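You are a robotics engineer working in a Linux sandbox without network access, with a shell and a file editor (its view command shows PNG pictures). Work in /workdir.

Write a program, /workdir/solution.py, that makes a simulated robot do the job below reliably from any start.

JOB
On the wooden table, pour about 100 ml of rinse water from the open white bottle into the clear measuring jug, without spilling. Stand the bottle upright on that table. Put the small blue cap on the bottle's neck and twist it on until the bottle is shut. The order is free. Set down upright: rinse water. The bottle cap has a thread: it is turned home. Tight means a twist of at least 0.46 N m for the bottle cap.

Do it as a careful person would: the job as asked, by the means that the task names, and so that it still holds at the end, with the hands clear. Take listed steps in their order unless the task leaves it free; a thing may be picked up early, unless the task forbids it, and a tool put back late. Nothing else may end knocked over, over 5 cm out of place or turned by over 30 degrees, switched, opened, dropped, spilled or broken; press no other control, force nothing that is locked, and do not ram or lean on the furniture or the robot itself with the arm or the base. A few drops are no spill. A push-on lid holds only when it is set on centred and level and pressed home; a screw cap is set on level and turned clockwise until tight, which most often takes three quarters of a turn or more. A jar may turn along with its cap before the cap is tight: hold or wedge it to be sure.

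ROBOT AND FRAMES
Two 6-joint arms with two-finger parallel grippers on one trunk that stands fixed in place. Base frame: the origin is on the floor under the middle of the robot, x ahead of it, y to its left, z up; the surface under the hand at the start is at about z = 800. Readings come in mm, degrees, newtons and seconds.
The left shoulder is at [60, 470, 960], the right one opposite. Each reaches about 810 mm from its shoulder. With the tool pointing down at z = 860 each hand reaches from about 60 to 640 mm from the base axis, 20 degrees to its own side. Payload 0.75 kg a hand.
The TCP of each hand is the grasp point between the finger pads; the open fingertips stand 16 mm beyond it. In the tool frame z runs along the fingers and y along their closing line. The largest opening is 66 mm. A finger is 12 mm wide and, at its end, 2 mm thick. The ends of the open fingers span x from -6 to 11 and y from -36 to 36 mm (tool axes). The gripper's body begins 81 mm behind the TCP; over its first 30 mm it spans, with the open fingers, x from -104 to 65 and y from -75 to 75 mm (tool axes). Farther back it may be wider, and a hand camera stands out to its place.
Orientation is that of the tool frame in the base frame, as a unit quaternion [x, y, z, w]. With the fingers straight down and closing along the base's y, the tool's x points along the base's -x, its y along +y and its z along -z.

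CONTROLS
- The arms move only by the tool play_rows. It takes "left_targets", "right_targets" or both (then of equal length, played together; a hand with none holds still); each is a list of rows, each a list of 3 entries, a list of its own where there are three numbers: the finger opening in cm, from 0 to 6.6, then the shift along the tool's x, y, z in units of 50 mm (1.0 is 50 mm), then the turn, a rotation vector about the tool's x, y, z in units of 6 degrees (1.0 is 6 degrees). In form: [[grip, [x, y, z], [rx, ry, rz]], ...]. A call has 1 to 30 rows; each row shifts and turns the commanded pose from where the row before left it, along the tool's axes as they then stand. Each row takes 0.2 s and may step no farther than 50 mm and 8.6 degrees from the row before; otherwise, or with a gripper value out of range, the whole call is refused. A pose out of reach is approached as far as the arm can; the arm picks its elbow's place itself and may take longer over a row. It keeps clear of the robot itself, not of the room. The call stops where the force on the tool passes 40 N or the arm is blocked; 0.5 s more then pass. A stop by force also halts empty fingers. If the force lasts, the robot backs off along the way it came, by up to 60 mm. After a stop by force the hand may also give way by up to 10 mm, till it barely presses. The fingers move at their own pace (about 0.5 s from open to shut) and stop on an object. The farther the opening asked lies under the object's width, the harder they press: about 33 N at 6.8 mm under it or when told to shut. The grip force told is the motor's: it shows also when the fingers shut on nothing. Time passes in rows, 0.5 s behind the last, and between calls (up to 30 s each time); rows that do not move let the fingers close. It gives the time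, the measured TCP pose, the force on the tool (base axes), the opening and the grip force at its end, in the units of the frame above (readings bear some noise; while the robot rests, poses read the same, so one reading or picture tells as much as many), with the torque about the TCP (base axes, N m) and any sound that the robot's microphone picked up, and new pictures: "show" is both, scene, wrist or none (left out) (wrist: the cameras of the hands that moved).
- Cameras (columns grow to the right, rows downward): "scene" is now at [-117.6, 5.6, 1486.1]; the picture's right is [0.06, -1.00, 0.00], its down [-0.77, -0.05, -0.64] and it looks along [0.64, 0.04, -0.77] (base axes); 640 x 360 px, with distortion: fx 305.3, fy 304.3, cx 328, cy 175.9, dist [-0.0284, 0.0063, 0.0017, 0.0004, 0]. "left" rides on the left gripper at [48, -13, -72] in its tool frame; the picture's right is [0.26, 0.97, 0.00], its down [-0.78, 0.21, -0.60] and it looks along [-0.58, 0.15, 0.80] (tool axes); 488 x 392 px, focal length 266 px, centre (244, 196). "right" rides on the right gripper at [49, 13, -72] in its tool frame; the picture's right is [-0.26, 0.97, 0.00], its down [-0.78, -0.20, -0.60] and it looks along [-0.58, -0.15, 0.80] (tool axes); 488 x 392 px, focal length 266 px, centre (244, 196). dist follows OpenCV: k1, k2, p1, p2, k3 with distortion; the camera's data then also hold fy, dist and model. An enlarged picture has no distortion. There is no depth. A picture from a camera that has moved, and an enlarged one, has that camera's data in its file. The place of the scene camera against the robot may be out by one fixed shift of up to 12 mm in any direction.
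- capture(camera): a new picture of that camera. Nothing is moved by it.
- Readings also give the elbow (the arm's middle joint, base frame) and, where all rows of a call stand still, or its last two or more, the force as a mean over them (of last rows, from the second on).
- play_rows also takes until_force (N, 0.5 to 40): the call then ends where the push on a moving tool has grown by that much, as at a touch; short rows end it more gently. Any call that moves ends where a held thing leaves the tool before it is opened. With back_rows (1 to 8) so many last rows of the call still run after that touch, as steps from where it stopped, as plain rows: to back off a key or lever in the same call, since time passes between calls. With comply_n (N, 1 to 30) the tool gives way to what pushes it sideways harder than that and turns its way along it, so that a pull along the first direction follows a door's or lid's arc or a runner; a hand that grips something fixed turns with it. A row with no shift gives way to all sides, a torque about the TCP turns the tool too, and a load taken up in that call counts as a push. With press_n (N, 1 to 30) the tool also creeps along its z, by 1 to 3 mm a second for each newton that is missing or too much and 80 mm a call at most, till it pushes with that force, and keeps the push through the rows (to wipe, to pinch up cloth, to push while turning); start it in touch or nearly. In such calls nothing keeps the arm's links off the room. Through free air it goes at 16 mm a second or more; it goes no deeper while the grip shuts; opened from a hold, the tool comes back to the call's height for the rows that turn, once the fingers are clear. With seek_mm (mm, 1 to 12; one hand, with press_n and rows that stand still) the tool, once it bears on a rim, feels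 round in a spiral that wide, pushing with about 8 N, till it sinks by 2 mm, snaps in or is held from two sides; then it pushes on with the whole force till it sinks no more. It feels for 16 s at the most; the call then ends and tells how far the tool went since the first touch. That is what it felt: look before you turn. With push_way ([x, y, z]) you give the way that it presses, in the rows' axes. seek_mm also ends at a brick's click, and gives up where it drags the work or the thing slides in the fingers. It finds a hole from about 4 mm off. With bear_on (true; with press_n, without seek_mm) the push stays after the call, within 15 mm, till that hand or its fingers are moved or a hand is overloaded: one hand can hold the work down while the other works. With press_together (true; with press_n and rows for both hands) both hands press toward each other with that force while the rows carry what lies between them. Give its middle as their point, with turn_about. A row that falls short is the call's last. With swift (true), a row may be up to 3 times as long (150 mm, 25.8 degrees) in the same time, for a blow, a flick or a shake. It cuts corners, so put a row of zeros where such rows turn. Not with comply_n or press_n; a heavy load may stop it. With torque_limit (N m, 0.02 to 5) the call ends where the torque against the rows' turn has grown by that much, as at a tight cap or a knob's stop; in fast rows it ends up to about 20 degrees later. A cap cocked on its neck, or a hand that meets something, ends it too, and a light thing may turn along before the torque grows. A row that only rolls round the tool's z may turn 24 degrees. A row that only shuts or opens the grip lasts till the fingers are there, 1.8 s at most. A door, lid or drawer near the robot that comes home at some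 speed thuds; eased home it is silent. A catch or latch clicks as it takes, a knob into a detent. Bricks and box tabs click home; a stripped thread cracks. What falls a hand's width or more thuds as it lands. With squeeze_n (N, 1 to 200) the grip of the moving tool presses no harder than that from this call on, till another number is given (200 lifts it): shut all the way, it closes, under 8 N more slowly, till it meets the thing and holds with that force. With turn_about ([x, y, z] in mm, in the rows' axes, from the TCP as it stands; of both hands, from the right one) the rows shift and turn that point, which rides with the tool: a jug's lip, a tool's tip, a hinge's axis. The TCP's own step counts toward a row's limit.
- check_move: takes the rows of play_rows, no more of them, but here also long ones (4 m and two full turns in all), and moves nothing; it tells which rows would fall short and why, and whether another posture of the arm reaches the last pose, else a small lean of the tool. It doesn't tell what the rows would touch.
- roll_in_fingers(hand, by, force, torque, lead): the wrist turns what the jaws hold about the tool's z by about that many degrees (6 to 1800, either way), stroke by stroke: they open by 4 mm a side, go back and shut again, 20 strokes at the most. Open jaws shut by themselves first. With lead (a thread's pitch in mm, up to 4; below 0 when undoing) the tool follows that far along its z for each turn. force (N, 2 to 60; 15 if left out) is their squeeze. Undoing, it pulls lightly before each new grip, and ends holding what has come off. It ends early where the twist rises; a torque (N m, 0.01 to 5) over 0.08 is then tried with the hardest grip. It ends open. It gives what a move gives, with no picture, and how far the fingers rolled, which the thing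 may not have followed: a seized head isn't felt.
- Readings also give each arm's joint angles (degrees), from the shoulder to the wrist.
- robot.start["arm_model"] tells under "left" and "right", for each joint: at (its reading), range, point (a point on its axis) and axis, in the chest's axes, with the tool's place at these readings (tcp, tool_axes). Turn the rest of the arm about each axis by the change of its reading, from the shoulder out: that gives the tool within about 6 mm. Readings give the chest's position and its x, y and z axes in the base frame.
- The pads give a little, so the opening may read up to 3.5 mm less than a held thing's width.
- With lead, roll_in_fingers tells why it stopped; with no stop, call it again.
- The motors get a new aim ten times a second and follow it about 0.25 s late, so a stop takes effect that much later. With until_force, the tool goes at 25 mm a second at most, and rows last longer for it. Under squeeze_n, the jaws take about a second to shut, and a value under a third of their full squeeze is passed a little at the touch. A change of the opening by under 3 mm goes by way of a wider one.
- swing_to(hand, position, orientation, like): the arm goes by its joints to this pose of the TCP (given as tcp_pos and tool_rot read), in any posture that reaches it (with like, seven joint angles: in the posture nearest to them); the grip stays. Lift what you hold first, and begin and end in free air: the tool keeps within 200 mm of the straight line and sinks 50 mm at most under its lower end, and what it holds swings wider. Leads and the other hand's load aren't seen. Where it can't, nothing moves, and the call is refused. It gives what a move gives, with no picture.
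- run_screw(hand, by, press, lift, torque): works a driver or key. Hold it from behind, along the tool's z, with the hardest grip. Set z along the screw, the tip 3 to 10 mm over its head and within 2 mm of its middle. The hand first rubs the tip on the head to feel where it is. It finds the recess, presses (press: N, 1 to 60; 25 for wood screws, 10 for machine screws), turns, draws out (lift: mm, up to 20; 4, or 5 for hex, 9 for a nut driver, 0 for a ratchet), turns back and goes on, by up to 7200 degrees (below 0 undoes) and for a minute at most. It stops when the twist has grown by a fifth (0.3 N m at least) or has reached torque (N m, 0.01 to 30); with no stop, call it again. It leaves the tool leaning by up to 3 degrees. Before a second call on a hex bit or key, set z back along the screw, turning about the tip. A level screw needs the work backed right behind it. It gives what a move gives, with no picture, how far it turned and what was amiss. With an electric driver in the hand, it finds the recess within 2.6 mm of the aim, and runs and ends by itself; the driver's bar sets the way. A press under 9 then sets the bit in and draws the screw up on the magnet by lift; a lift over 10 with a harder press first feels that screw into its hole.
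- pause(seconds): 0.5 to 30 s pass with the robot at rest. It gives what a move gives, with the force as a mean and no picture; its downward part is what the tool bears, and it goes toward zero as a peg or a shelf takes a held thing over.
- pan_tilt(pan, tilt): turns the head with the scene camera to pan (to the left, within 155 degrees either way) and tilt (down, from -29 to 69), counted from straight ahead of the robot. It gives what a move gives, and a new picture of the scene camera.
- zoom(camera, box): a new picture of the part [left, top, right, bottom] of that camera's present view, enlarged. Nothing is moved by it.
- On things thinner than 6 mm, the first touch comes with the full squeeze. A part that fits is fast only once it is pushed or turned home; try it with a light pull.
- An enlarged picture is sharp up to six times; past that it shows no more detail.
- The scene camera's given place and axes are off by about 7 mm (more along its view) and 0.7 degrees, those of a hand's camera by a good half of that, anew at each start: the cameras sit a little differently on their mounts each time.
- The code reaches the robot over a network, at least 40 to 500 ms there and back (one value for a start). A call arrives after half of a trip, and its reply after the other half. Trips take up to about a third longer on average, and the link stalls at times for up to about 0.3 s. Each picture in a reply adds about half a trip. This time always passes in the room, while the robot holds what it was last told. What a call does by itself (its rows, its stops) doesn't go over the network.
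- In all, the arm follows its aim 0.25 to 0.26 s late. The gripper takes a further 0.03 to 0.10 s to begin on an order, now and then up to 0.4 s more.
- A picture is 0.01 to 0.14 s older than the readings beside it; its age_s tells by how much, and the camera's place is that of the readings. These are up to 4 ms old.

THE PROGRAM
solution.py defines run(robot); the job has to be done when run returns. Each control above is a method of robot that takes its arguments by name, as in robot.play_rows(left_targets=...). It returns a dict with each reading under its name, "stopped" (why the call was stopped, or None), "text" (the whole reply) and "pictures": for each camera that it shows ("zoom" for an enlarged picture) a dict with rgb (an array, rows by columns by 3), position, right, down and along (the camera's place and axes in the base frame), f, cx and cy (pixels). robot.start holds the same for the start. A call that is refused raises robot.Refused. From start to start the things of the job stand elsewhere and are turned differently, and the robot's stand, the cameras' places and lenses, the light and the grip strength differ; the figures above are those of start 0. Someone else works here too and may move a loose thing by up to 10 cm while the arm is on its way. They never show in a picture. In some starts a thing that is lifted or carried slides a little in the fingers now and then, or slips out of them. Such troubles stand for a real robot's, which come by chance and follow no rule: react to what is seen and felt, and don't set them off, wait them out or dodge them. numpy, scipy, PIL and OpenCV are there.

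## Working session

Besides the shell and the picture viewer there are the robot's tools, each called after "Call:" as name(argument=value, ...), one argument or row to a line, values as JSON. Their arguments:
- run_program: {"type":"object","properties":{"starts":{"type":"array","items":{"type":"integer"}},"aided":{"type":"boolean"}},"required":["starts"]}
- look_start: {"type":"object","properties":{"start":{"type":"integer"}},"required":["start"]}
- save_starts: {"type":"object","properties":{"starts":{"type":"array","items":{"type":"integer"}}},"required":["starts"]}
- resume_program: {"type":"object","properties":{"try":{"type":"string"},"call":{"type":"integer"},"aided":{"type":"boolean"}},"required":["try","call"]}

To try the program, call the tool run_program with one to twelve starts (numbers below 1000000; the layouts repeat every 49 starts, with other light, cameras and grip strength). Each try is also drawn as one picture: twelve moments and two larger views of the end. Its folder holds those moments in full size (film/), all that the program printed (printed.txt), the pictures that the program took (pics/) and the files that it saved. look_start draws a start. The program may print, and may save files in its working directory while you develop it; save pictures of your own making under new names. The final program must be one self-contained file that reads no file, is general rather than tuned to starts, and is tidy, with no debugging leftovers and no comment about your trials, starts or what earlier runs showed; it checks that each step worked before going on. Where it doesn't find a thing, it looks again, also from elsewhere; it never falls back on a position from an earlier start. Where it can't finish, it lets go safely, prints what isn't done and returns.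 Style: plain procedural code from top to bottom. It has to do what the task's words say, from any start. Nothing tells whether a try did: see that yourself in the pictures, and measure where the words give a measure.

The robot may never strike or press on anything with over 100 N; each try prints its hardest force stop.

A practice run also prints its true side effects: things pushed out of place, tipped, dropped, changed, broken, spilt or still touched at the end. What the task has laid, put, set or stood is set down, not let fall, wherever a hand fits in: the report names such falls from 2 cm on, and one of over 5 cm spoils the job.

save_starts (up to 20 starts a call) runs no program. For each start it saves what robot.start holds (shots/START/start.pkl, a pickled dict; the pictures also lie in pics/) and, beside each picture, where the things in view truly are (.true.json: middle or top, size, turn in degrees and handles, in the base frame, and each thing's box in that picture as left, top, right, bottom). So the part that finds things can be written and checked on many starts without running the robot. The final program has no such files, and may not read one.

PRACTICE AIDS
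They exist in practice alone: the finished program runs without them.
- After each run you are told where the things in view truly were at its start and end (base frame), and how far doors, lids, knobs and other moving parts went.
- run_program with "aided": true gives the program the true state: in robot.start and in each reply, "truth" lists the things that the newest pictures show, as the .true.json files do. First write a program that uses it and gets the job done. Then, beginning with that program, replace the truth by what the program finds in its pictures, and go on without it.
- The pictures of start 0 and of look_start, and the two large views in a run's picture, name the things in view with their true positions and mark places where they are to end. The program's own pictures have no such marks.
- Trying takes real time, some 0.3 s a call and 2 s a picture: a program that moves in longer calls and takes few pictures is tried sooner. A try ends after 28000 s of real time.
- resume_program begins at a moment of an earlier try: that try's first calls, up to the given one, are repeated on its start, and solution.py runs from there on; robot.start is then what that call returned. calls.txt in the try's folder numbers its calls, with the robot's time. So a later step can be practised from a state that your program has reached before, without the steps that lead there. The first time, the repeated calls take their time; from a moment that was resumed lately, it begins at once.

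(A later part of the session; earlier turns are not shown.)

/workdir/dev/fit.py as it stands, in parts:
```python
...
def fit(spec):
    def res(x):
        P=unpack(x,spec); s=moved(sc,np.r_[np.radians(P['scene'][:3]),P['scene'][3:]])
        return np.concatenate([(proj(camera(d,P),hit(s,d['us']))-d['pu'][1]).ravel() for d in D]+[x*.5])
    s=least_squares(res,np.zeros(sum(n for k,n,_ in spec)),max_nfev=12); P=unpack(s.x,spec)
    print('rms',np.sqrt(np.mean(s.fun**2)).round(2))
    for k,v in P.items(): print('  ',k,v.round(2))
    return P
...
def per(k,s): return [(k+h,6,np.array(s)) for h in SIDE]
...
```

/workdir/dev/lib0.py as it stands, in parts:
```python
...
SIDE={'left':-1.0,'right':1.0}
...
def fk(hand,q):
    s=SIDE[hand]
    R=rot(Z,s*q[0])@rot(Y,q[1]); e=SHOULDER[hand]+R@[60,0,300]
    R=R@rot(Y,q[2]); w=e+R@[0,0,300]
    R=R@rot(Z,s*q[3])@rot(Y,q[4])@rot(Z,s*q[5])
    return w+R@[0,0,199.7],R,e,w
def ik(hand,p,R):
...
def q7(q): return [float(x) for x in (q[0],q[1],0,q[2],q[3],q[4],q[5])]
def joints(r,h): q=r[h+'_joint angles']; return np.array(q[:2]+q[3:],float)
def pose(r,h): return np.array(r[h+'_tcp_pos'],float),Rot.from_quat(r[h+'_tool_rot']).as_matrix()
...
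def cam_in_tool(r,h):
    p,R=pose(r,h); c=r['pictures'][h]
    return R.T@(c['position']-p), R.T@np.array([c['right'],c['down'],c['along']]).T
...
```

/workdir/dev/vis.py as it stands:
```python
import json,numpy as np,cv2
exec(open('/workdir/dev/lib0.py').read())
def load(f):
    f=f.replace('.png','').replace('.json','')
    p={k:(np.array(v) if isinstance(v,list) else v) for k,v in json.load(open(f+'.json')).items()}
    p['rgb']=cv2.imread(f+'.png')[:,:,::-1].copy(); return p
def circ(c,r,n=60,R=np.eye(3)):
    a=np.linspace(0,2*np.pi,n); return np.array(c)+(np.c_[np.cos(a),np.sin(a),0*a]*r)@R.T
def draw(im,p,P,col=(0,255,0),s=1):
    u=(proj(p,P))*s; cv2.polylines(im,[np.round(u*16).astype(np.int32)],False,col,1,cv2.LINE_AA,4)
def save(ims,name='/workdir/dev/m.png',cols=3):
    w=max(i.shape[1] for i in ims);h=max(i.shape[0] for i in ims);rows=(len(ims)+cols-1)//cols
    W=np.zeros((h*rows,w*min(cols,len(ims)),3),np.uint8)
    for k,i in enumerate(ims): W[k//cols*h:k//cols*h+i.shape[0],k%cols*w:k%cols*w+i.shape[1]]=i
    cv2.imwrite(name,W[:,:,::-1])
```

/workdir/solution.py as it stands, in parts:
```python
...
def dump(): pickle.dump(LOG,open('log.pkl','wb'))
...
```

```bash
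cd /workdir/dev && cat > t2.py <<'E'
from vis import *
from scipy.optimize import least_squares
log=pickle.load(open('/workdir/runs/008_start0/log.pkl','rb'))
CT={h:cam_in_tool(log[0][1],h) for h in SIDE}
for tag,r in log[8::2]:
    h=tag
    if h not in SIDE: continue
    q=joints(r,h); p,R=pose(r,h); e=np.array(r[h+'_elbow'])
    P,M,E,W=fk(h,q); c=cam_in_tool(r,h); s=ik(h,p,R); s=min(s,key=lambda a:abs(a-q).sum())
    print(h,(P-p).round(2),np.degrees(Rot.from_matrix(M@R.T).as_rotvec()).round(2),(E-e).round(1),(s-q).round(2),c[0].round(2),np.degrees(Rot.from_matrix(c[1]@CT[h][1].T).as_rotvec()).round(2))
E
python3 t2.py
```

```text
right [ 0.31  0.35 -0.08] [-0.02  0.05  0.09] [ 1.2  1.4 -1.1] [-0.01 -0.21  0.33 -0.03 -0.19  0.02] [ 49.09  14.   -72.41] [ 0.12 -0.01  0.06]
right [ 0.69 -0.36 -0.21] [-0.11 -0.04 -0.01] [ 1.  -1.5 -0.7] [ 0.01 -0.12  0.14  0.12 -0.    0.04] [ 47.34  13.25 -73.08] [-0.   -0.05  0.  ]
right [0.44 0.17 0.08] [ 0.06  0.01 -0.08] [-0.1 -0.3  1.9] [-0.01 -0.06  0.05  0.02  0.08 -0.1 ] [ 48.11  11.92 -72.04] [ 0.07 -0.13  0.19]
right [ 0.11  0.55 -0.21] [-0.08  0.02  0.01] [-0.6  2.9 -0.3] [-0.03 -0.14  0.15  0.01 -0.1   0.02] [ 49.45  11.74 -72.5 ] [ 0.11 -0.24  0.09]
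right [ 0.28  0.02 -0.37] [0.02 0.02 0.05] [ 1.7  0.4 -0.2] [ 0.05 -0.03 -0.02 -0.1   0.11  0.08] [ 48.5   11.84 -72.32] [ 0.19 -0.2   0.1 ]
right [ 0.61  0.27 -0.02] [ 0.04 -0.03 -0.07] [-0.8  2.7  2.1] [ 0.01 -0.1   0.08 -0.45 -0.02  0.45] [ 49.45  12.41 -71.81] [ 0.06 -0.11  0.15]
right [ 0.36  0.06 -0.15] [ 0.    0.09 -0.  ] [-1.7 -0.8  2.3] [ 0.04 -0.09  0.09 -0.03 -0.08 -0.04] [ 49.28  13.77 -71.83] [ 0.12 -0.06  0.15]
right [ 0.3  -0.15 -0.7 ] [-0.05  0.09  0.13] [-0.   0.8 -0.3] [ 0.1  -0.07  0.04 -4.35 -0.21  4.42] [ 49.57  12.78 -72.48] [ 0.26 -0.11  0.04]
right [ 0.48 -0.19  0.88] [-0.05 -0.07 -0.08] [-1.4 -1.9 -0.9] [ 1.000e-02 -2.000e-02  1.700e-01  1.317e+01  3.000e-02 -1.312e+01] [ 49.22  11.81 -72.43] [ 0.03 -0.28  0.1 ]
right [0.19 0.29 0.94] [ 0.04 -0.08  0.07] [ 3.3  0.1 -2.2] [ 0.01 -0.07  0.23 -0.   -0.11  0.05] [ 49.56  12.96 -71.95] [ 0.16 -0.15  0.06]
right [ 0.12  0.29 -0.09] [-0.   -0.02  0.13] [ 2.1  1.4 -0.4] [-0.01 -0.11  0.16 -0.   -0.12  0.03] [ 49.07  12.41 -71.65] [ 0.19 -0.15  0.13]
left [-0.18 -0.8   0.16] [-0.11  0.07 -0.08] [-0.5  2.6  1.2] [-0.03 -0.09  0.18 -0.13 -0.07  0.02] [ 48.89 -13.34 -72.51] [0.2  0.03 0.03]
left [ 0.25 -0.1   0.16] [ 0.   -0.09  0.05] [-1.  -1.6  0.7] [-0.01 -0.1   0.23  0.06 -0.05 -0.06] [ 49.25 -12.84 -72.03] [ 0.04 -0.03  0.03]
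left [ 0.15 -0.46 -0.15] [-0.06 -0.07  0.03] [-0.8  1.2 -1. ] [-0.04 -0.04  0.01 -0.    0.14  0.04] [ 48.98 -12.55 -71.95] [ 0.13 -0.09 -0.05]
left [ 0.17 -0.55  0.03] [-0.03 -0.08 -0.1 ] [ 0.6 -3.   0.4] [-0.01 -0.07  0.04 -0.17  0.1   0.23] [ 48.68 -12.37 -72.62] [ 0.03 -0.03  0.05]
left [ 0.29 -0.72 -0.1 ] [ 0.02  0.   -0.1 ] [ 0.3 -3.3 -2.3] [-0.01 -0.16  0.21 -0.07 -0.07  0.11] [ 49.01 -13.13 -72.62] [ 0.01  0.02 -0.  ]
left [ 0.04 -0.01  0.19] [ 0.03 -0.07 -0.03] [-0.8 -2.1  0.5] [-0.    0.02 -0.01  0.    0.04  0.07] [ 48.11 -12.43 -72.94] [ 0.08 -0.11 -0.01]
left [0.37 0.11 0.14] [ 0.12 -0.06  0.01] [-2.3  1.9 -1. ] [-0.01 -0.16  0.28  0.09 -0.09  0.09] [ 48.11 -12.63 -72.9 ] [ 0.16 -0.12  0.08]
left [ 0.23 -0.56  0.23] [ 0.06  0.01 -0.1 ] [-1.1 -1.5 -1.3] [-0.03 -0.11  0.17  0.02 -0.06  0.13] [ 48.3  -12.81 -72.8 ] [ 0.18 -0.08  0.14]
left [ 0.31 -0.22  0.49] [-0.09 -0.03 -0.04] [ 0.1 -0.9  0.5] [ 0.05 -0.03  0.08  0.04  0.09 -0.05] [ 48.62 -12.7  -72.67] [ 0.03 -0.09  0.02]
left [ 0.12 -0.6   0.84] [-0.03 -0.17 -0.11] [ 0.   2.6 -0.6] [-0.03 -0.05  0.13 -0.17  0.05  0.28] [ 48.75 -12.76 -72.48] [ 0.1  -0.08 -0.02]
left [-0.08 -0.33 -0.05] [0.04 0.   0.02] [ 1.7 -3.5 -1. ] [-0.06 -0.01  0.02  0.15  0.01 -0.13] [ 47.91 -12.42 -72.8 ] [ 0.19 -0.1   0.03]
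```

```bash
cd /workdir/dev && cat > t3.py <<'E'
import sys; sys.argv=['','/workdir/runs/008_start0']
from fit import *
m=per('mount',[1,1,1,8,8,8]); dq=per('dq',[3]*6)
print('tcp'); fit(base+m+dq)
T=[(d['t'],d['R']) for d in D]
for d in D: d['t'],d['R']=fk(d['h'],d['q'])[:2]
print('joints'); fit(base+m+dq)
for d in D:
    p=d['p']; A=np.array([p['right'],p['down'],p['along']]).T; d['R']=A@np.linalg.inv(CT[d['h']][1]); d['t']=p['position']-d['R']@CT[d['h']][0]
print('cam'); fit(base+m+dq)
k=per('k',[.3,.3,.3,1,1,1])
fit(base+m+dq+k+per('b',[.3]*6)+per('sc',[.5]*6))
for d,t in zip(D,T): d['t'],d['R']=t
fit(base+m+dq+k+per('b',[.3]*6)+per('sc',[.5]*6))
E
time python3 t3.py
```

```text
tcp
rms 0.62
   scene [ 0.07  0.17  0.5  -5.19 -5.32  9.3 ]
   mountleft [ 0.29 -0.06  0.21 -8.67  1.82  2.75]
   mountright [ 0.25  0.02  2.72 -5.99  0.05 -0.92]
   dqleft [-0.44  0.36 -0.67  0.24  1.35 -1.22]
   dqright [ 2.74  0.53 -0.43 -7.09 -1.82  1.45]
joints
rms 0.65
   scene [ 0.05  0.16  0.47 -5.41 -5.29  9.31]
   mountleft [ 0.24 -0.12  0.15 -8.64  1.4   3.32]
   mountright [ 0.28 -0.08  0.42 -5.24 -1.21  0.16]
   dqleft [-0.41  0.27 -0.58  0.25  1.35 -1.2 ]
   dqright [ 2.74  0.21 -0.11 -7.13 -1.86  3.85]
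cam
rms 0.6
   scene [ 0.07  0.2   0.51 -5.5  -4.89  9.67]
   mountleft [ 0.15 -0.04  0.63 -7.61  1.54  2.89]
   mountright [ 0.19  0.11  0.68 -5.26 -0.53 -1.39]
   dqleft [-0.46  0.28 -0.61  0.21  1.34 -0.75]
   dqright [ 2.73  0.49 -0.4  -7.12 -1.82  3.43]
rms 0.55
   scene [ 0.13  0.2   0.62 -4.09 -5.17  8.25]
   mountleft [ 0.17 -0.06  1.16 -7.62  2.23  2.79]
   mountright [ 0.16  0.17  1.09 -6.17 -0.25  1.14]
   dqleft [-0.63  0.44 -0.79  0.18  1.34 -0.24]
   dqright [ 3.03 -0.2   0.87 -7.13 -1.83  3.05]
   kleft [ 0.   -0.03  0.01 -0.16  0.09  0.  ]
   kright [ 0.    0.07 -0.19  0.76  0.16 -0.  ]
   bleft [-0.    0.   -0.01  0.02 -0.06  0.  ]
   bright [-0.   -0.    0.01 -0.09 -0.03 -0.  ]
   scleft [ 0.2   0.55  0.21 -0.    0.11  0.04]
   scright [-0.49 -0.82  0.01  0.25 -0.35 -0.11]
rms 0.56
   scene [ 0.13  0.16  0.58 -3.2  -5.54  7.29]
   mountleft [ 0.32 -0.09  0.41 -8.73  2.37  2.29]
   mountright [ 0.22  0.09  2.43 -6.68 -0.42  0.97]
   dqleft [-0.53  0.54 -0.81  0.2   1.35 -1.03]
   dqright [ 3.04  0.1   0.92 -7.07 -1.84  1.76]
   kleft [-0.    0.   -0.02 -0.3   0.11  0.  ]
   kright [-0.    0.05 -0.2   0.78 -0.09  0.  ]
   bleft [ 0.    0.01 -0.01  0.05 -0.08 -0.  ]
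   bright [-0.    0.    0.01 -0.14  0.07 -0.  ]
   scleft [ 0.09 -0.06  0.14 -0.01  0.13  0.05]
   scright [-0.57 -0.86 -0.12  0.14 -0.39 -0.1 ]
real	0m48.344s
user	0m50.780s
sys	0m0.624s
```

```bash
cd /workdir && cat > dev/e10.py <<'E'
def run(robot):
    r=robot.start; h='left'; L=[]
    p,R=pose(r,h); q=joints(r,h)
    p=p+[0,0,60]
    c=min(ik(h,p,R),key=lambda a:abs(a-q).sum())
    r=robot.swing_to(hand=h,position=p.tolist(),orientation=Rot.from_matrix(R).as_quat().tolist(),like=q7(c))
    L.append((c.copy(),{k:v for k,v in r.items() if k!='pictures'}))
    step=np.array([.06,.25,.12,.1,.1,.1])
    for s in [1]*10+[0]*2+[-1]*20+[1]*20+[-5,0,-5,0,0,10,0,-10,0,20,0,-20,0]:
        c1=c+s*step; p0,R0=fk(h,c)[:2]; p1,R1=fk(h,c1)[:2]
        r=robot.play_rows(left_targets=[[0,(R0.T@(p1-p0)/50).tolist(),(np.degrees(Rot.from_matrix(R0.T@R1).as_rotvec())/6).tolist()]]); c=c1
        L.append((c.copy(),{k:v for k,v in r.items() if k!='pictures'}))
    pickle.dump(L,open('log.pkl','wb'))
E
cat dev/lib0.py dev/e10.py > solution.py
```

```text
(no output)
```

Call:
resume_program(
  try="runs/014_start0",
  call=68,
)

```text
start 0: the program crashed; ended at 171 s after 63 calls; force stops 0; side effects: water bottle is still touched; water bottle/cap is still touched; picture: runs/016_start0/film.png
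truly, at the start (base frame, mm): rinse water bottle middle [464.0, 37.0, 894.0], turned -25.0 degrees; measuring jug middle [719.0, -169.0, 872.0], turned -81.0 degrees; ring stand top [850.0, 50.0, 800.0], turned -90.0 degrees; bottle cap middle [420.0, 180.0, 808.0], turned -90.0 degrees
truly, at the end (base frame, mm): rinse water bottle middle [368.0, 90.0, 894.0], turned -18.0 degrees; measuring jug middle [719.0, -169.0, 872.0], turned -81.0 degrees; ring stand top [850.0, 50.0, 800.0], turned -90.0 degrees; bottle cap middle [369.0, 86.0, 1042.0], turned -157.0 degrees
Traceback (most recent call last):
  File "solution.py", line 101, in run
    r=robot.play_rows(left_targets=[[0,(R0.T@(p1-p0)/50).tolist(),(np.degrees(Rot.from_matrix(R0.T@R1).as_rotvec())/6).tolist()]]); c=c1
Refused: row 1 steps farther than a row can; nothing moved
```

```bash
cd /workdir && sed -i 's/0,20,0,-20,0\]/0,12,0,-12,0]/' dev/e10.py && cat dev/lib0.py dev/e10.py > solution.py
```

```text
(no output)
```

Call:
resume_program(
  try="runs/014_start0",
  call=68,
)

```text
start 0: the program ran to its end; ended at 175 s after 66 calls; force stops 0; side effects: water bottle is still touched; water bottle/cap is still touched; picture: runs/017_start0/film.png
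truly, at the start (base frame, mm): rinse water bottle middle [464.0, 37.0, 894.0], turned -25.0 degrees; measuring jug middle [719.0, -169.0, 872.0], turned -81.0 degrees; ring stand top [850.0, 50.0, 800.0], turned -90.0 degrees; bottle cap middle [420.0, 180.0, 808.0], turned -90.0 degrees
truly, at the end (base frame, mm): rinse water bottle middle [368.0, 90.0, 894.0], turned -18.0 degrees; measuring jug middle [719.0, -169.0, 872.0], turned -81.0 degrees; ring stand top [850.0, 50.0, 800.0], turned -90.0 degrees; bottle cap middle [368.0, 86.0, 1038.0], turned -161.0 degrees
```

```bash
cd /workdir/dev && cat > t4.py <<'E'
from vis import *
import matplotlib
E
python3 -c "import matplotlib" ; cat > t4.py <<'E'
from vis import *
np.set_printoptions(suppress=True,linewidth=200)
L=pickle.load(open('/workdir/runs/017_start0/log.pkl','rb')); h='left'
c0=L[0][0]
for c,r in L:
    q=joints(r,h); p,R=pose(r,h)
    print((c-c0).round(2),(q-c0).round(1),p,(fk(h,q)[0]-p).round(1),r[h+'_contact_force'],r['clock'])
E
python3 t4.py
```

```text
[0. 0. 0. 0. 0. 0.] [ 0.   0.   1.2  0.2 -0.6 -0.1] [ 365.9   86.6 1068.4] [ 0.  -0.6  0.4] [-16.8, 21.4, -12.8] 117.8
[0.06 0.25 0.12 0.1  0.1  0.1 ] [-0.1  0.8  0.5  0.2  0.4 -0.1] [ 365.8   87.1 1066.1] [ 0.5 -0.2 -0.6] [-16.3, 22.3, -14.3] 118.8
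[0.12 0.5  0.24 0.2  0.2  0.2 ] [0.  0.9 0.3 0.2 0.4 0. ] [ 365.6   86.  1066.2] [ 0.4 -0.1 -0.5] [0.3, 1.9, 4.8] 119.8
[0.18 0.75 0.36 0.3  0.3  0.3 ] [0.2 1.1 0.3 0.2 0.3 0.1] [ 365.2   84.6 1064.1] [-0.1 -0.4 -0.1] [-3.3, 6.4, -1.1] 120.6
[0.24 1.   0.48 0.4  0.4  0.4 ] [0.2 1.1 0.7 0.2 0.3 0.1] [ 364.5   85.2 1061.8] [ 0.  -0.3  0.2] [4.1, -4.5, 7.2] 121.5
[0.3  1.25 0.6  0.5  0.5  0.5 ] [0.2 1.5 0.8 0.2 0.3 0.1] [ 364.6   85.  1058.5] [ 0.2 -0.5 -0.5] [-2.2, 3.2, 1.9] 122.3
[0.36 1.5  0.72 0.6  0.6  0.6 ] [0.2 2.  0.8 0.5 0.7 0.1] [ 363.6   84.7 1054.2] [ 0.1 -0.3 -0.4] [-6.9, 9.8, -4.0] 123.2
[0.42 1.75 0.84 0.7  0.7  0.7 ] [0.2 2.  1.4 0.7 0.4 0.5] [ 362.8   84.4 1051.1] [ 0.2 -0.2 -0.3] [5.5, -5.8, 8.2] 124.0
[0.48 2.   0.96 0.8  0.8  0.8 ] [0.4 2.7 1.  0.7 1.  0.7] [ 361.5   83.7 1047.2] [ 0.1 -0.5 -0.3] [-15.8, 23.2, -12.4] 124.9
[0.54 2.25 1.08 0.9  0.9  0.9 ] [0.4 2.8 1.  0.9 1.1 0.7] [ 361.2   83.4 1046.1] [-0.3 -0.5 -0. ] [-12.5, 15.6, -6.6] 125.7
[0.6 2.5 1.2 1.  1.  1. ] [0.4 2.9 1.  1.  1.  0.7] [ 360.9   82.9 1045.7] [ 0.1 -0.6 -0.5] [1.1, -0.7, 4.8] 126.6
[0.6 2.5 1.2 1.  1.  1. ] [0.4 2.9 1.  1.1 1.  0.7] [ 360.7   83.  1045.2] [ 0.  -0.9 -0. ] [0.9, -0.4, 3.3] 127.5
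[0.6 2.5 1.2 1.  1.  1. ] [0.4 2.9 1.1 1.1 1.  0.7] [ 360.6   83.  1045. ] [-0.  -0.7 -0.3] [1.3, 0.1, 4.0] 128.3
[0.54 2.25 1.08 0.9  0.9  0.9 ] [0.4 3.1 0.7 1.1 1.4 0.7] [ 360.4   83.  1045.3] [ 0.1 -0.6 -0.3] [-17.1, 22.5, -12.4] 129.2
[0.48 2.   0.96 0.8  0.8  0.8 ] [0.4 3.1 0.7 0.9 1.3 0.7] [ 360.9   83.  1045.4] [ 0.3 -0.4 -0.4] [-2.4, 4.2, -0.9] 130.1
[0.42 1.75 0.84 0.7  0.7  0.7 ] [0.4 3.1 0.7 0.9 1.1 0.7] [ 361.4   82.1 1045.5] [ 0.3 -0.1 -0.6] [2.3, -4.2, 2.7] 130.9
[0.36 1.5  0.72 0.6  0.6  0.6 ] [0.4 3.1 0.8 0.7 0.7 0.7] [ 363.    81.9 1044.9] [-0.1 -0.4 -0.5] [3.9, -3.2, -0.1] 132.0
[0.3  1.25 0.6  0.5  0.5  0.5 ] [0.4 3.1 0.5 0.6 0.9 0.7] [ 362.8   82.  1046.2] [ 0.4 -0.3 -0.3] [3.1, -5.9, -0.3] 132.9
[0.24 1.   0.48 0.4  0.4  0.4 ] [0.3 3.1 0.5 0.6 0.8 0.6] [ 363.9   82.3 1046.4] [ 0.2 -0.3 -0.5] [0.0, -0.5, -3.0] 133.8
[0.18 0.75 0.36 0.3  0.3  0.3 ] [0.3 3.1 0.5 0.2 0.8 0.6] [ 365.2   83.2 1046.4] [-0.1 -0.4 -0.5] [0.2, 1.6, -5.0] 134.6
[0.12 0.5  0.24 0.2  0.2  0.2 ] [0.2 3.  0.3 0.2 0.2 0.1] [ 367.    81.6 1047.4] [ 0.3 -0.1  0.2] [17.4, -24.6, 9.3] 135.4
[0.06 0.25 0.12 0.1  0.1  0.1 ] [0.2 3.  0.3 0.1 0.4 0.1] [ 367.1   82.8 1047.7] [ 0.  -0.6 -0.1] [5.5, -7.4, -1.9] 136.3
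[0. 0. 0. 0. 0. 0.] [0.  2.9 0.3 0.1 0.3 0. ] [ 368.3   83.3 1048.5] [ 0.3 -0.2 -0. ] [3.0, -6.0, -4.3] 137.2
[-0.06 -0.25 -0.12 -0.1  -0.1  -0.1 ] [ 0.   2.3  0.3 -0.1  0.1  0. ] [ 368.9   83.7 1053.9] [ 0.   0.1 -0.3] [16.6, -18.5, 8.3] 138.0
[-0.12 -0.5  -0.24 -0.2  -0.2  -0.2 ] [ 0.   1.8  0.4 -0.2 -0.4  0. ] [ 369.4   83.5 1057.6] [ 0.2 -0.1 -0.2] [19.2, -25.8, 11.3] 138.9
[-0.18 -0.75 -0.36 -0.3  -0.3  -0.3 ] [-0.1  1.8  0.4 -0.3 -0.5 -0.1] [ 370.1   83.9 1057.9] [ 0.7  0.  -0.5] [4.5, -5.7, -4.3] 139.9
[-0.24 -1.   -0.48 -0.4  -0.4  -0.4 ] [-0.3  1.7 -0.2 -0.3 -0.1 -0.2] [ 371.7   85.3 1061.1] [ 0.3 -0.1  0.2] [4.3, -7.7, -2.7] 140.7
[-0.3  -1.25 -0.6  -0.5  -0.5  -0.5 ] [-0.3  1.5 -0.6 -0.4 -0.3 -0.3] [ 373.    84.9 1065.7] [-0.  -0.4 -0.6] [17.8, -22.0, 9.7] 141.6
[-0.36 -1.5  -0.72 -0.6  -0.6  -0.6 ] [-0.3  1.4 -0.8 -0.5 -0.2 -0.7] [ 373.2   85.4 1067.3] [-0.  -0.6 -0.3] [9.5, -12.3, 1.3] 142.4
[-0.42 -1.75 -0.84 -0.7  -0.7  -0.7 ] [-0.5  1.3 -1.3 -0.5  0.  -0.9] [ 374.2   85.8 1070.3] [ 0.4 -0.   0.1] [11.2, -15.2, 3.4] 143.2
[-0.48 -2.   -0.96 -0.8  -0.8  -0.8 ] [-0.5  0.2 -0.5 -0.7 -0.9 -0.9] [ 374.6   86.9 1076. ] [ 0.1 -0.2 -0.1] [10.1, -12.0, 2.9] 144.3
[-0.54 -2.25 -1.08 -0.9  -0.9  -0.9 ] [-0.5  0.2 -0.7 -0.7 -0.6 -0.9] [ 374.2   87.4 1077.1] [ 0.1 -0.2 -0.2] [-1.8, -0.4, -7.2] 145.2
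[-0.6 -2.5 -1.2 -1.  -1.  -1. ] [-0.5  0.2 -0.8 -0.7 -0.6 -1. ] [ 374.4   87.6 1077.7] [ 0.1 -0.6 -0.3] [0.6, -2.7, -6.4] 146.0
[-0.54 -2.25 -1.08 -0.9  -0.9  -0.9 ] [-0.6  0.1 -0.7 -0.7 -1.  -1. ] [ 375.1   86.9 1077.9] [ 0.7 -0.1 -0.1] [20.0, -23.9, 12.9] 146.9
[-0.48 -2.   -0.96 -0.8  -0.8  -0.8 ] [-0.6  0.   0.1 -0.7 -1.4 -1. ] [ 375.2   87.2 1074.8] [ 0.3 -0.  -0.2] [14.3, -16.3, 5.6] 147.7
[-0.42 -1.75 -0.84 -0.7  -0.7  -0.7 ] [-0.6  0.  -0.3 -0.7 -0.6 -1. ] [ 373.6   88.7 1076.6] [ 0.6 -0.  -0.1] [-7.9, 9.4, -11.9] 148.6
[-0.36 -1.5  -0.72 -0.6  -0.6  -0.6 ] [-0.5  0.  -0.6 -0.7 -0.4 -1. ] [ 373.5   88.7 1078.2] [ 0.  -0.5 -0.1] [-10.9, 15.2, -12.6] 149.6
[-0.3  -1.25 -0.6  -0.5  -0.5  -0.5 ] [-0.5  0.  -0.6 -0.4 -0.5 -0.9] [ 372.4   87.4 1078.4] [ 0.5 -0.1 -0.3] [11.3, -13.0, 10.1] 150.5
[-0.24 -1.   -0.48 -0.4  -0.4  -0.4 ] [-0.3  0.  -0.3 -0.4 -0.6 -0.4] [ 371.4   86.7 1077. ] [ 0.  -0.3 -0.5] [-2.4, 3.6, -3.0] 151.3
[-0.18 -0.75 -0.36 -0.3  -0.3  -0.3 ] [-0.2  0.  -0.3 -0.4 -0.4 -0.4] [ 370.1   86.6 1076.6] [ 0.2 -0.2 -0.1] [7.8, -8.6, 9.0] 152.3
[-0.12 -0.5  -0.24 -0.2  -0.2  -0.2 ] [-0.2  0.  -0.1 -0.2 -0.4 -0.4] [ 369.7   86.6 1075.7] [-0.1 -0.3 -0.2] [1.7, -0.5, 3.7] 153.2
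[-0.06 -0.25 -0.12 -0.1  -0.1  -0.1 ] [ 0.   0.  -0.  -0.2 -0.3 -0.3] [ 367.8   86.4 1074.9] [ 0.1 -0.7  0.1] [4.2, -3.0, 6.8] 154.0
[0. 0. 0. 0. 0. 0.] [-0.1  0.2  0.3 -0.  -0.3 -0.3] [ 367.2   86.  1072. ] [ 0.7 -0.1 -0.3] [-3.5, 3.0, -0.1] 154.9
[0.06 0.25 0.12 0.1  0.1  0.1 ] [-0.1  0.3  0.5 -0.  -0.3 -0.3] [ 367.2   86.1 1070.1] [ 0.5  0.  -0.3] [1.5, -1.4, 5.7] 155.7
[0.12 0.5  0.24 0.2  0.2  0.2 ] [-0.1  0.8  0.5  0.2 -0.1 -0.3] [ 366.5   85.4 1066. ] [ 0.9  0.1 -0.5] [-1.5, 2.2, 2.5] 156.7
[0.18 0.75 0.36 0.3  0.3  0.3 ] [0.  1.  0.7 0.3 0.  0.2] [ 366.1   85.2 1063.4] [ 0.1 -0.1 -0.6] [-6.1, 7.7, -2.4] 157.7
[0.24 1.   0.48 0.4  0.4  0.4 ] [0.1 1.3 0.7 0.4 0.1 0.2] [ 365.2   84.8 1060.9] [ 0.1 -0.6 -0.7] [-5.1, 7.7, -1.1] 158.5
[0.3  1.25 0.6  0.5  0.5  0.5 ] [0.2 1.7 0.7 0.5 0.5 0.3] [ 364.2   84.2 1057.1] [-0.2 -0.2 -0.3] [-8.3, 10.8, -4.0] 159.3
[0.36 1.5  0.72 0.6  0.6  0.6 ] [0.3 2.1 0.6 0.5 0.7 0.4] [ 363.1   83.9 1054.2] [ 0.3 -0.6 -0.3] [-9.9, 13.4, -6.8] 160.2
[0.42 1.75 0.84 0.7  0.7  0.7 ] [0.3 2.2 0.9 0.6 0.6 0.4] [ 362.9   83.6 1052.1] [ 0.1 -0.3 -0.5] [4.7, -4.5, 8.7] 161.1
[0.48 2.   0.96 0.8  0.8  0.8 ] [0.4 2.5 0.9 0.7 0.8 0.5] [ 361.9   83.5 1049.1] [ 0.1 -0.8 -0.1] [-9.5, 12.7, -5.5] 161.9
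[0.54 2.25 1.08 0.9  0.9  0.9 ] [0.4 2.7 0.9 0.8 0.9 0.5] [ 361.3   82.6 1047.9] [ 0.4 -0.1 -0.5] [1.8, -0.5, 5.5] 162.8
[0.6 2.5 1.2 1.  1.  1. ] [0.5 3.1 0.9 0.9 1.1 0.7] [ 360.6   82.4 1044.2] [ 0.1 -0.5 -0.2] [-9.0, 11.2, -4.2] 163.7
[0.3  1.25 0.6  0.5  0.5  0.5 ] [ 0.5  3.2 -0.5  0.6  1.3  0.9] [ 362.9   80.6 1050.5] [ 0.2 -0.2 -0.5] [-13.1, 17.0, -12.2] 164.6
[0.3  1.25 0.6  0.5  0.5  0.5 ] [ 0.5  3.2 -0.6  0.6  1.4  0.9] [ 363.1   80.6 1050.8] [-0.  -0.1 -0.3] [-13.1, 15.1, -11.2] 165.5
[ 0.  0. -0.  0. -0.  0.] [ 0.1  3.1 -0.6  0.3  0.7  0. ] [ 367.7   81.5 1052. ] [ 0.3 -0.1 -0.7] [11.2, -15.7, 4.3] 166.4
[ 0.  0. -0.  0. -0.  0.] [ 0.1  3.  -0.6  0.3  0.6 -0.1] [ 368.    81.7 1052.3] [ 0.1 -0.4 -0.2] [7.6, -10.9, 0.5] 167.3
[ 0.  0. -0.  0. -0.  0.] [ 0.1  3.  -0.7  0.3  0.6 -0.1] [ 368.1   81.8 1052.5] [ 0.1 -0.7  0.1] [8.6, -9.7, 0.5] 168.2
[0.6 2.5 1.2 1.  1.  1. ] [ 0.6  3.2 -0.4  0.8  1.8  1. ] [ 360.7   81.5 1049.9] [ 0.  -0.5 -0.3] [2.7, -1.5, 5.4] 169.0
[0.6 2.5 1.2 1.  1.  1. ] [ 0.6  3.2 -0.3  0.9  1.8  1.1] [ 360.1   81.7 1049.3] [ 0.2 -0.8 -0.2] [2.3, -1.5, 5.0] 169.9
[ 0.  0. -0.  0. -0.  0.] [ 0.2  3.  -0.3 -0.   0.8  0. ] [ 367.1   82.6 1050.3] [ 0.3 -0.2  0.4] [5.4, -7.4, -2.4] 170.8
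[ 0.  0. -0.  0. -0.  0.] [ 0.1  3.  -0.3 -0.   0.8 -0.1] [ 367.6   82.9 1050.8] [ 0.4  0.1 -0.1] [0.6, -0.6, -7.3] 171.6
[0.72 3.   1.44 1.2  1.2  1.2 ] [0.6 3.  1.5 1.  0.8 1.1] [ 359.2   81.8 1041.8] [ 0.2 -0.2  0. ] [2.3, -2.6, 5.9] 172.5
[0.72 3.   1.44 1.2  1.2  1.2 ] [0.6 3.2 1.5 1.2 1.  1.1] [ 358.4   81.9 1040.3] [ 0.2 -0.4 -0.1] [-3.5, 5.3, 0.6] 173.3
[ 0.  0. -0.  0. -0.  0.] [ 0.2  2.5  1.4  0.2 -0.2  0.1] [ 365.9   83.5 1046.7] [ 0.2 -0.5 -0.3] [4.4, -7.7, -2.5] 174.2
[ 0.  0. -0.  0. -0.  0.] [ 0.1  2.2  1.4  0.2 -0.5  0.1] [ 366.9   83.2 1049.3] [ 0.2 -0.1 -0.4] [8.5, -12.4, 1.4] 175.0Traceback (most recent call last):
  File "<string>", line 1, in <module>
    import matplotlib
ModuleNotFoundError: No module named 'matplotlib'
```

```bash
cd /workdir/dev && cat > t4.py <<'E'
from vis import *
np.set_printoptions(suppress=True,linewidth=200)
L=pickle.load(open('/workdir/runs/017_start0/log.pkl','rb')); h='left'
def jac(h,q):
    p,R=fk(h,q)[:2]; J=np.zeros((6,6))
    for j in range(6):
        d=np.zeros(6); d[j]=.01; p1,R1=fk(h,q+d)[:2]
        J[:,j]=np.r_[(p1-p)/1000,Rot.from_matrix(R1@R.T).as_rotvec()]/np.radians(.01)
    return J
A=[];B=[]
for c,r in L:
    q=joints(r,h); tau=jac(h,q).T@np.r_[r[h+'_contact_force'],r[h+'_ft_torque']]
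    A.append(c-q);B.append(tau)
    print((c-q).round(2),tau.round(2))
A=np.array(A);B=np.array(B)
for j in range(6):
    k=np.polyfit(A[:,j],B[:,j],1); print(j,k,np.std(B[:,j]-np.polyval(k,A[:,j])),np.corrcoef(A[:,j],B[:,j])[0,1])
E
python3 t4.py
```

```text
[-0.02 -0.03 -1.19 -0.16  0.59  0.1 ] [-0.08  3.    6.75 -0.02  5.12 -0.01]
[ 0.14 -0.58 -0.37 -0.06 -0.31  0.2 ] [-0.59  3.74  7.16 -0.2   5.11  0.01]
[ 0.1  -0.43 -0.05  0.04 -0.21  0.2 ] [-0.65 -2.11 -0.84 -0.23  0.65 -0.05]
[-0.04 -0.38  0.07  0.14 -0.01  0.2 ] [-0.63 -0.52  0.86 -0.17  1.08 -0.05]
[ 0.02 -0.13 -0.21  0.24  0.09  0.3 ] [-0.16 -2.71 -2.63 -0.06 -0.98 -0.05]
[ 0.08 -0.28 -0.19  0.34  0.19  0.4 ] [-0.06 -1.45 -0.18 -0.    0.64 -0.07]
[ 0.14 -0.53 -0.07  0.14 -0.11  0.5 ] [-0.31  0.79  2.65 -0.25  2.3   0.01]
[ 0.2  -0.28 -0.55  0.04  0.29  0.2 ] [-0.4  -2.93 -3.01 -0.29 -1.13  0.05]
[ 0.06 -0.73 -0.03  0.14 -0.21  0.1 ] [-0.82  3.32  6.94 -0.34  5.09 -0.06]
[ 0.12 -0.58  0.09  0.04 -0.21  0.2 ] [ 0.08  1.25  4.3  -0.07  3.63  0.06]
[ 0.18 -0.43  0.21  0.04 -0.01  0.3 ] [-0.25 -2.24 -1.5  -0.2  -0.16  0.04]
[ 0.18 -0.43  0.21 -0.06 -0.01  0.3 ] [-0.21 -1.57 -1.07 -0.17 -0.15 -0.01]
[ 0.18 -0.43  0.11 -0.06 -0.01  0.3 ] [-0.55 -1.88 -1.2  -0.32 -0.07  0.03]
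[ 0.12 -0.88  0.39 -0.16 -0.51  0.2 ] [-0.11  3.32  6.94  0.02  5.09 -0.03]
[ 0.06 -1.13  0.27 -0.06 -0.51  0.1 ] [-0.31  0.29  1.16 -0.    1.2  -0.04]
[ 0.   -1.38  0.15 -0.16 -0.41 -0.  ] [ 0.37 -0.69 -1.16  0.15 -0.67  0.  ]
[-0.06 -1.63 -0.07 -0.06 -0.11 -0.1 ] [-0.54  0.48 -0.63 -0.1  -0.97 -0.02]
[-0.12 -1.88  0.11 -0.06 -0.41 -0.2 ] [ 0.57  1.05 -0.46  0.3  -0.97  0.01]
[-0.08 -2.13 -0.01 -0.16 -0.41 -0.2 ] [0.11 1.85 1.13 0.2  0.22 0.03]
[-0.14 -2.38 -0.13  0.14 -0.51 -0.3 ] [-0.57  2.42  1.61 -0.12  0.22 -0.01]
[-0.1  -2.53 -0.05  0.04 -0.01  0.1 ] [ 0.76 -1.61 -6.3   0.28 -5.56  0.04]
[-0.16 -2.78 -0.17  0.04 -0.31 -0.  ] [ 0.1   2.01 -0.43  0.14 -1.59  0.03]
[-0.02 -2.93 -0.29 -0.06 -0.31 -0.  ] [ 0.65  2.76  0.4   0.25 -1.29  0.04]
[-0.08 -2.58 -0.41  0.04 -0.21 -0.1 ] [-0.67 -1.43 -5.25 -0.18 -4.55 -0.04]
[-0.14 -2.33 -0.63  0.04  0.19 -0.2 ] [ 0.55 -2.06 -6.97  0.15 -5.98  0.02]
[-0.1  -2.58 -0.75  0.04  0.19 -0.2 ] [ 0.03  2.8   0.27  0.1  -1.5  -0.  ]
[ 0.04 -2.73 -0.27 -0.06 -0.31 -0.2 ] [ 0.69  2.4  -0.12  0.22 -1.55  0.06]
[-0.02 -2.78  0.01 -0.06 -0.21 -0.2 ] [ 0.03 -1.47 -5.89  0.08 -5.29 -0.01]
[-0.08 -2.93  0.09 -0.06 -0.41  0.1 ] [ 0.17  1.3  -1.96  0.19 -2.82  0.02]
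[ 0.06 -3.08  0.47 -0.16 -0.71  0.2 ] [ 0.41  0.74 -2.85  0.04 -3.43  0.06]
[ 0.   -2.23 -0.45 -0.06  0.09  0.1 ] [-0.08  0.27 -2.78  0.05 -3.26 -0.01]
[-0.06 -2.48 -0.37 -0.16 -0.31 -0.  ] [ 0.82  3.55  2.3   0.45  0.3  -0.01]
[-0.12 -2.73 -0.39 -0.26 -0.41 -0.  ] [ 0.59  3.48  1.63  0.37 -0.42  0.03]
[ 0.04 -2.38 -0.37 -0.16  0.09  0.1 ] [-0.14 -2.38 -7.01 -0.   -5.97  0.02]
[ 0.1  -2.03 -1.05 -0.06  0.59  0.2 ] [-0.33 -0.21 -4.12 -0.12 -4.29  0.  ]
[ 0.16 -1.78 -0.53  0.04 -0.11  0.3 ] [ 0.07  4.08  4.55  0.06  2.16 -0.  ]
[ 0.12 -1.53 -0.11  0.14 -0.21  0.4 ] [-0.58  3.64  5.46 -0.22  3.43 -0.01]
[ 0.18 -1.28  0.01 -0.06 -0.01  0.4 ] [-0.27 -2.57 -4.54 -0.23 -3.12  0.  ]
[ 0.04 -1.03 -0.17  0.04  0.19 -0.  ] [-0.14  0.71  1.12 -0.1   0.61 -0.06]
[ 0.   -0.78 -0.05  0.14  0.09  0.1 ] [-0.34 -2.73 -3.62 -0.25 -2.01  0.01]
[ 0.06 -0.53 -0.13  0.04  0.19  0.2 ] [-0.54 -1.71 -1.31 -0.35 -0.36  0.04]
[-0.08 -0.28 -0.11  0.14  0.19  0.2 ] [-0.66 -2.8  -2.59 -0.22 -1.04 -0.03]
[ 0.08 -0.23 -0.29  0.04  0.29  0.3 ] [ 0.36 -0.84  0.19  0.05  0.53  0.06]
[ 0.14 -0.08 -0.37  0.14  0.39  0.4 ] [-0.13 -2.43 -1.76 -0.11 -0.27 -0.02]
[ 0.2  -0.33 -0.25  0.04  0.29  0.5 ] [-0.13 -1.66 -0.55 -0.15  0.38  0.03]
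[ 0.16 -0.28 -0.33  0.04  0.29  0.1 ] [ 0.04 -0.18  1.57  0.05  1.6  -0.05]
[ 0.12 -0.33 -0.21  0.04  0.29  0.2 ] [-0.36 -0.52  1.35 -0.29  1.69 -0.02]
[ 0.08 -0.48 -0.09  0.04 -0.01  0.2 ] [-0.12  0.42  2.67 -0.15  2.46  0.04]
[ 0.04 -0.63  0.13  0.14 -0.11  0.2 ] [-0.23  1.41  3.73 -0.1   2.9  -0.01]
[ 0.1  -0.48 -0.05  0.14  0.09  0.3 ] [-0.45 -3.29 -2.92 -0.26 -0.81  0.01]
[ 0.06 -0.53  0.07  0.14 -0.01  0.3 ] [-0.13  0.96  3.35 -0.08  2.77 -0.03]
[ 0.12 -0.48  0.19  0.14 -0.01  0.4 ] [-0.52 -2.17 -1.35 -0.32  0.17 -0.02]
[ 0.08 -0.63  0.31  0.14 -0.11  0.3 ] [ 0.15  0.65  2.93 -0.05  2.59 -0.02]
[-0.22 -1.98  1.11 -0.06 -0.81 -0.4 ] [-0.06  3.75  5.89  0.06  3.81  0.  ]
[-0.22 -1.98  1.21 -0.06 -0.91 -0.4 ] [ 0.53  3.36  5.38  0.29  3.5  -0.01]
[-0.12 -3.13  0.61 -0.26 -0.71 -0.  ] [ 0.48 -0.19 -3.53  0.28 -3.62 -0.  ]
[-0.12 -3.03  0.61 -0.26 -0.61  0.1 ] [ 0.39  1.07 -1.75  0.26 -2.54  0.01]
[-0.12 -3.03  0.71 -0.26 -0.61  0.1 ] [-0.35  1.05 -1.71 -0.03 -2.48 -0.01]
[-0.02 -0.73  1.61  0.24 -0.81 -0.  ] [-0.58 -2.69 -2.18 -0.32 -0.79 -0.02]
[-0.02 -0.73  1.51  0.14 -0.81 -0.1 ] [-0.43 -2.5  -2.01 -0.28 -0.73 -0.  ]
[-0.22 -3.03  0.31  0.04 -0.81 -0.  ] [ 0.13  2.31 -0.23  0.15 -1.56  0.04]
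[-0.12 -3.03  0.31  0.04 -0.81  0.1 ] [-0.09  3.85  2.12  0.08 -0.07  0.03]
[ 0.1  -0.03 -0.05  0.24  0.39  0.1 ] [-0.12 -2.88 -2.4  -0.17 -0.87  0.01]
[ 0.1  -0.23 -0.05  0.04  0.19  0.1 ] [-0.24 -1.16  0.37 -0.22  0.92  0.03]
[-0.22 -2.53 -1.39 -0.16  0.19 -0.1 ] [ 0.68  2.38 -0.1   0.41 -1.38 -0.04]
[-0.12 -2.23 -1.39 -0.16  0.49 -0.1 ] [ 0.53  0.92 -2.15  0.31 -2.7  -0.01]
0 [-1.50244753 -0.05040751] 0.3754243338877757 -0.4228807573017257
1 [-0.9636187  -1.11726343] 1.9512879090558155 -0.460172043331373
2 [ 0.49553097 -0.07574402] 3.362332653494682 0.0795095388662059
3 [-0.91838564 -0.02048204] 0.16876664030302177 -0.5828449568473174
4 [-0.46805313 -0.31735403] 2.662009478563858 -0.06520611685414746
5 [-0.0083014   0.00135176] 0.0323158049835157 -0.05235122402028191
```

```bash
cd /workdir && cat > dev/e10.py <<'E'
def run(robot):
    r=robot.start; h='left'; L=[]
    p,R=pose(r,h); q=joints(r,h)
    p=p+[0,0,60]
    c=min(ik(h,p,R),key=lambda a:abs(a-q).sum())
    r=robot.swing_to(hand=h,position=p.tolist(),orientation=Rot.from_matrix(R).as_quat().tolist(),like=q7(c))
    S=[([.01*(-1)**i,0,0],[0,0,0]) for i in range(8)]+[([.25,0,0],[0,0,0])]*16+[([0,.25,0],[0,0,0])]*16+[([0,0,1],[0,0,0])]*16+[([0,0,0],[0,.05,0])]*12
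    for s,a in S:
        r=robot.play_rows(left_targets=[[0,[x/50 for x in s],[x/6 for x in a]]])
        p=p+R@s; R=R@Rot.from_rotvec(np.radians(a)).as_matrix(); c=min(ik(h,p,R),key=lambda a:abs(a-q).sum())
        L.append((c.copy(),{k:v for k,v in r.items() if k!='pictures'},s,a))
    pickle.dump(L,open('log.pkl','wb'))
E
cat dev/lib0.py dev/e10.py > solution.py
cat > dev/t4.py <<'E'
from vis import *
import sys
np.set_printoptions(suppress=True,linewidth=200)
L=pickle.load(open(sys.argv[1]+'/log.pkl','rb')); h='left'
def jac(h,q):
    w=fk(h,q)[3]; J=np.zeros((3,3))
    for j in range(3):
        d=np.zeros(6); d[j]=.01; J[:,j]=(fk(h,q+d)[3]-w)/1000/np.radians(.01)
    return J
p0,R0=fk(h,L[0][0])[:2]
for c,r,s,a in L:
    q=joints(r,h); tau=jac(h,q).T@r[h+'_contact_force']
    print(s,a[1],(R0.T@(fk(h,c)[0]-p0)).round(1),(R0.T@(pose(r,h)[0]-p0)).round(1),(c-q).round(1),tau.round(1),r[h+'_ft_torque'])
E
```

```text
(no output)
```

Call:
resume_program(
  try="runs/014_start0",
  call=68,
)

```text
start 0: the program ran to its end; ended at 177 s after 69 calls; force stops 0; side effects: water bottle is still touched; water bottle/cap is still touched; picture: runs/018_start0/film.png
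truly, at the start (base frame, mm): rinse water bottle middle [464.0, 37.0, 894.0], turned -25.0 degrees; measuring jug middle [719.0, -169.0, 872.0], turned -81.0 degrees; ring stand top [850.0, 50.0, 800.0], turned -90.0 degrees; bottle cap middle [420.0, 180.0, 808.0], turned -90.0 degrees
truly, at the end (base frame, mm): rinse water bottle middle [368.0, 90.0, 894.0], turned -18.0 degrees; measuring jug middle [719.0, -169.0, 872.0], turned -81.0 degrees; ring stand top [850.0, 50.0, 800.0], turned -90.0 degrees; bottle cap middle [369.0, 92.0, 1032.0], turned -161.0 degrees
```

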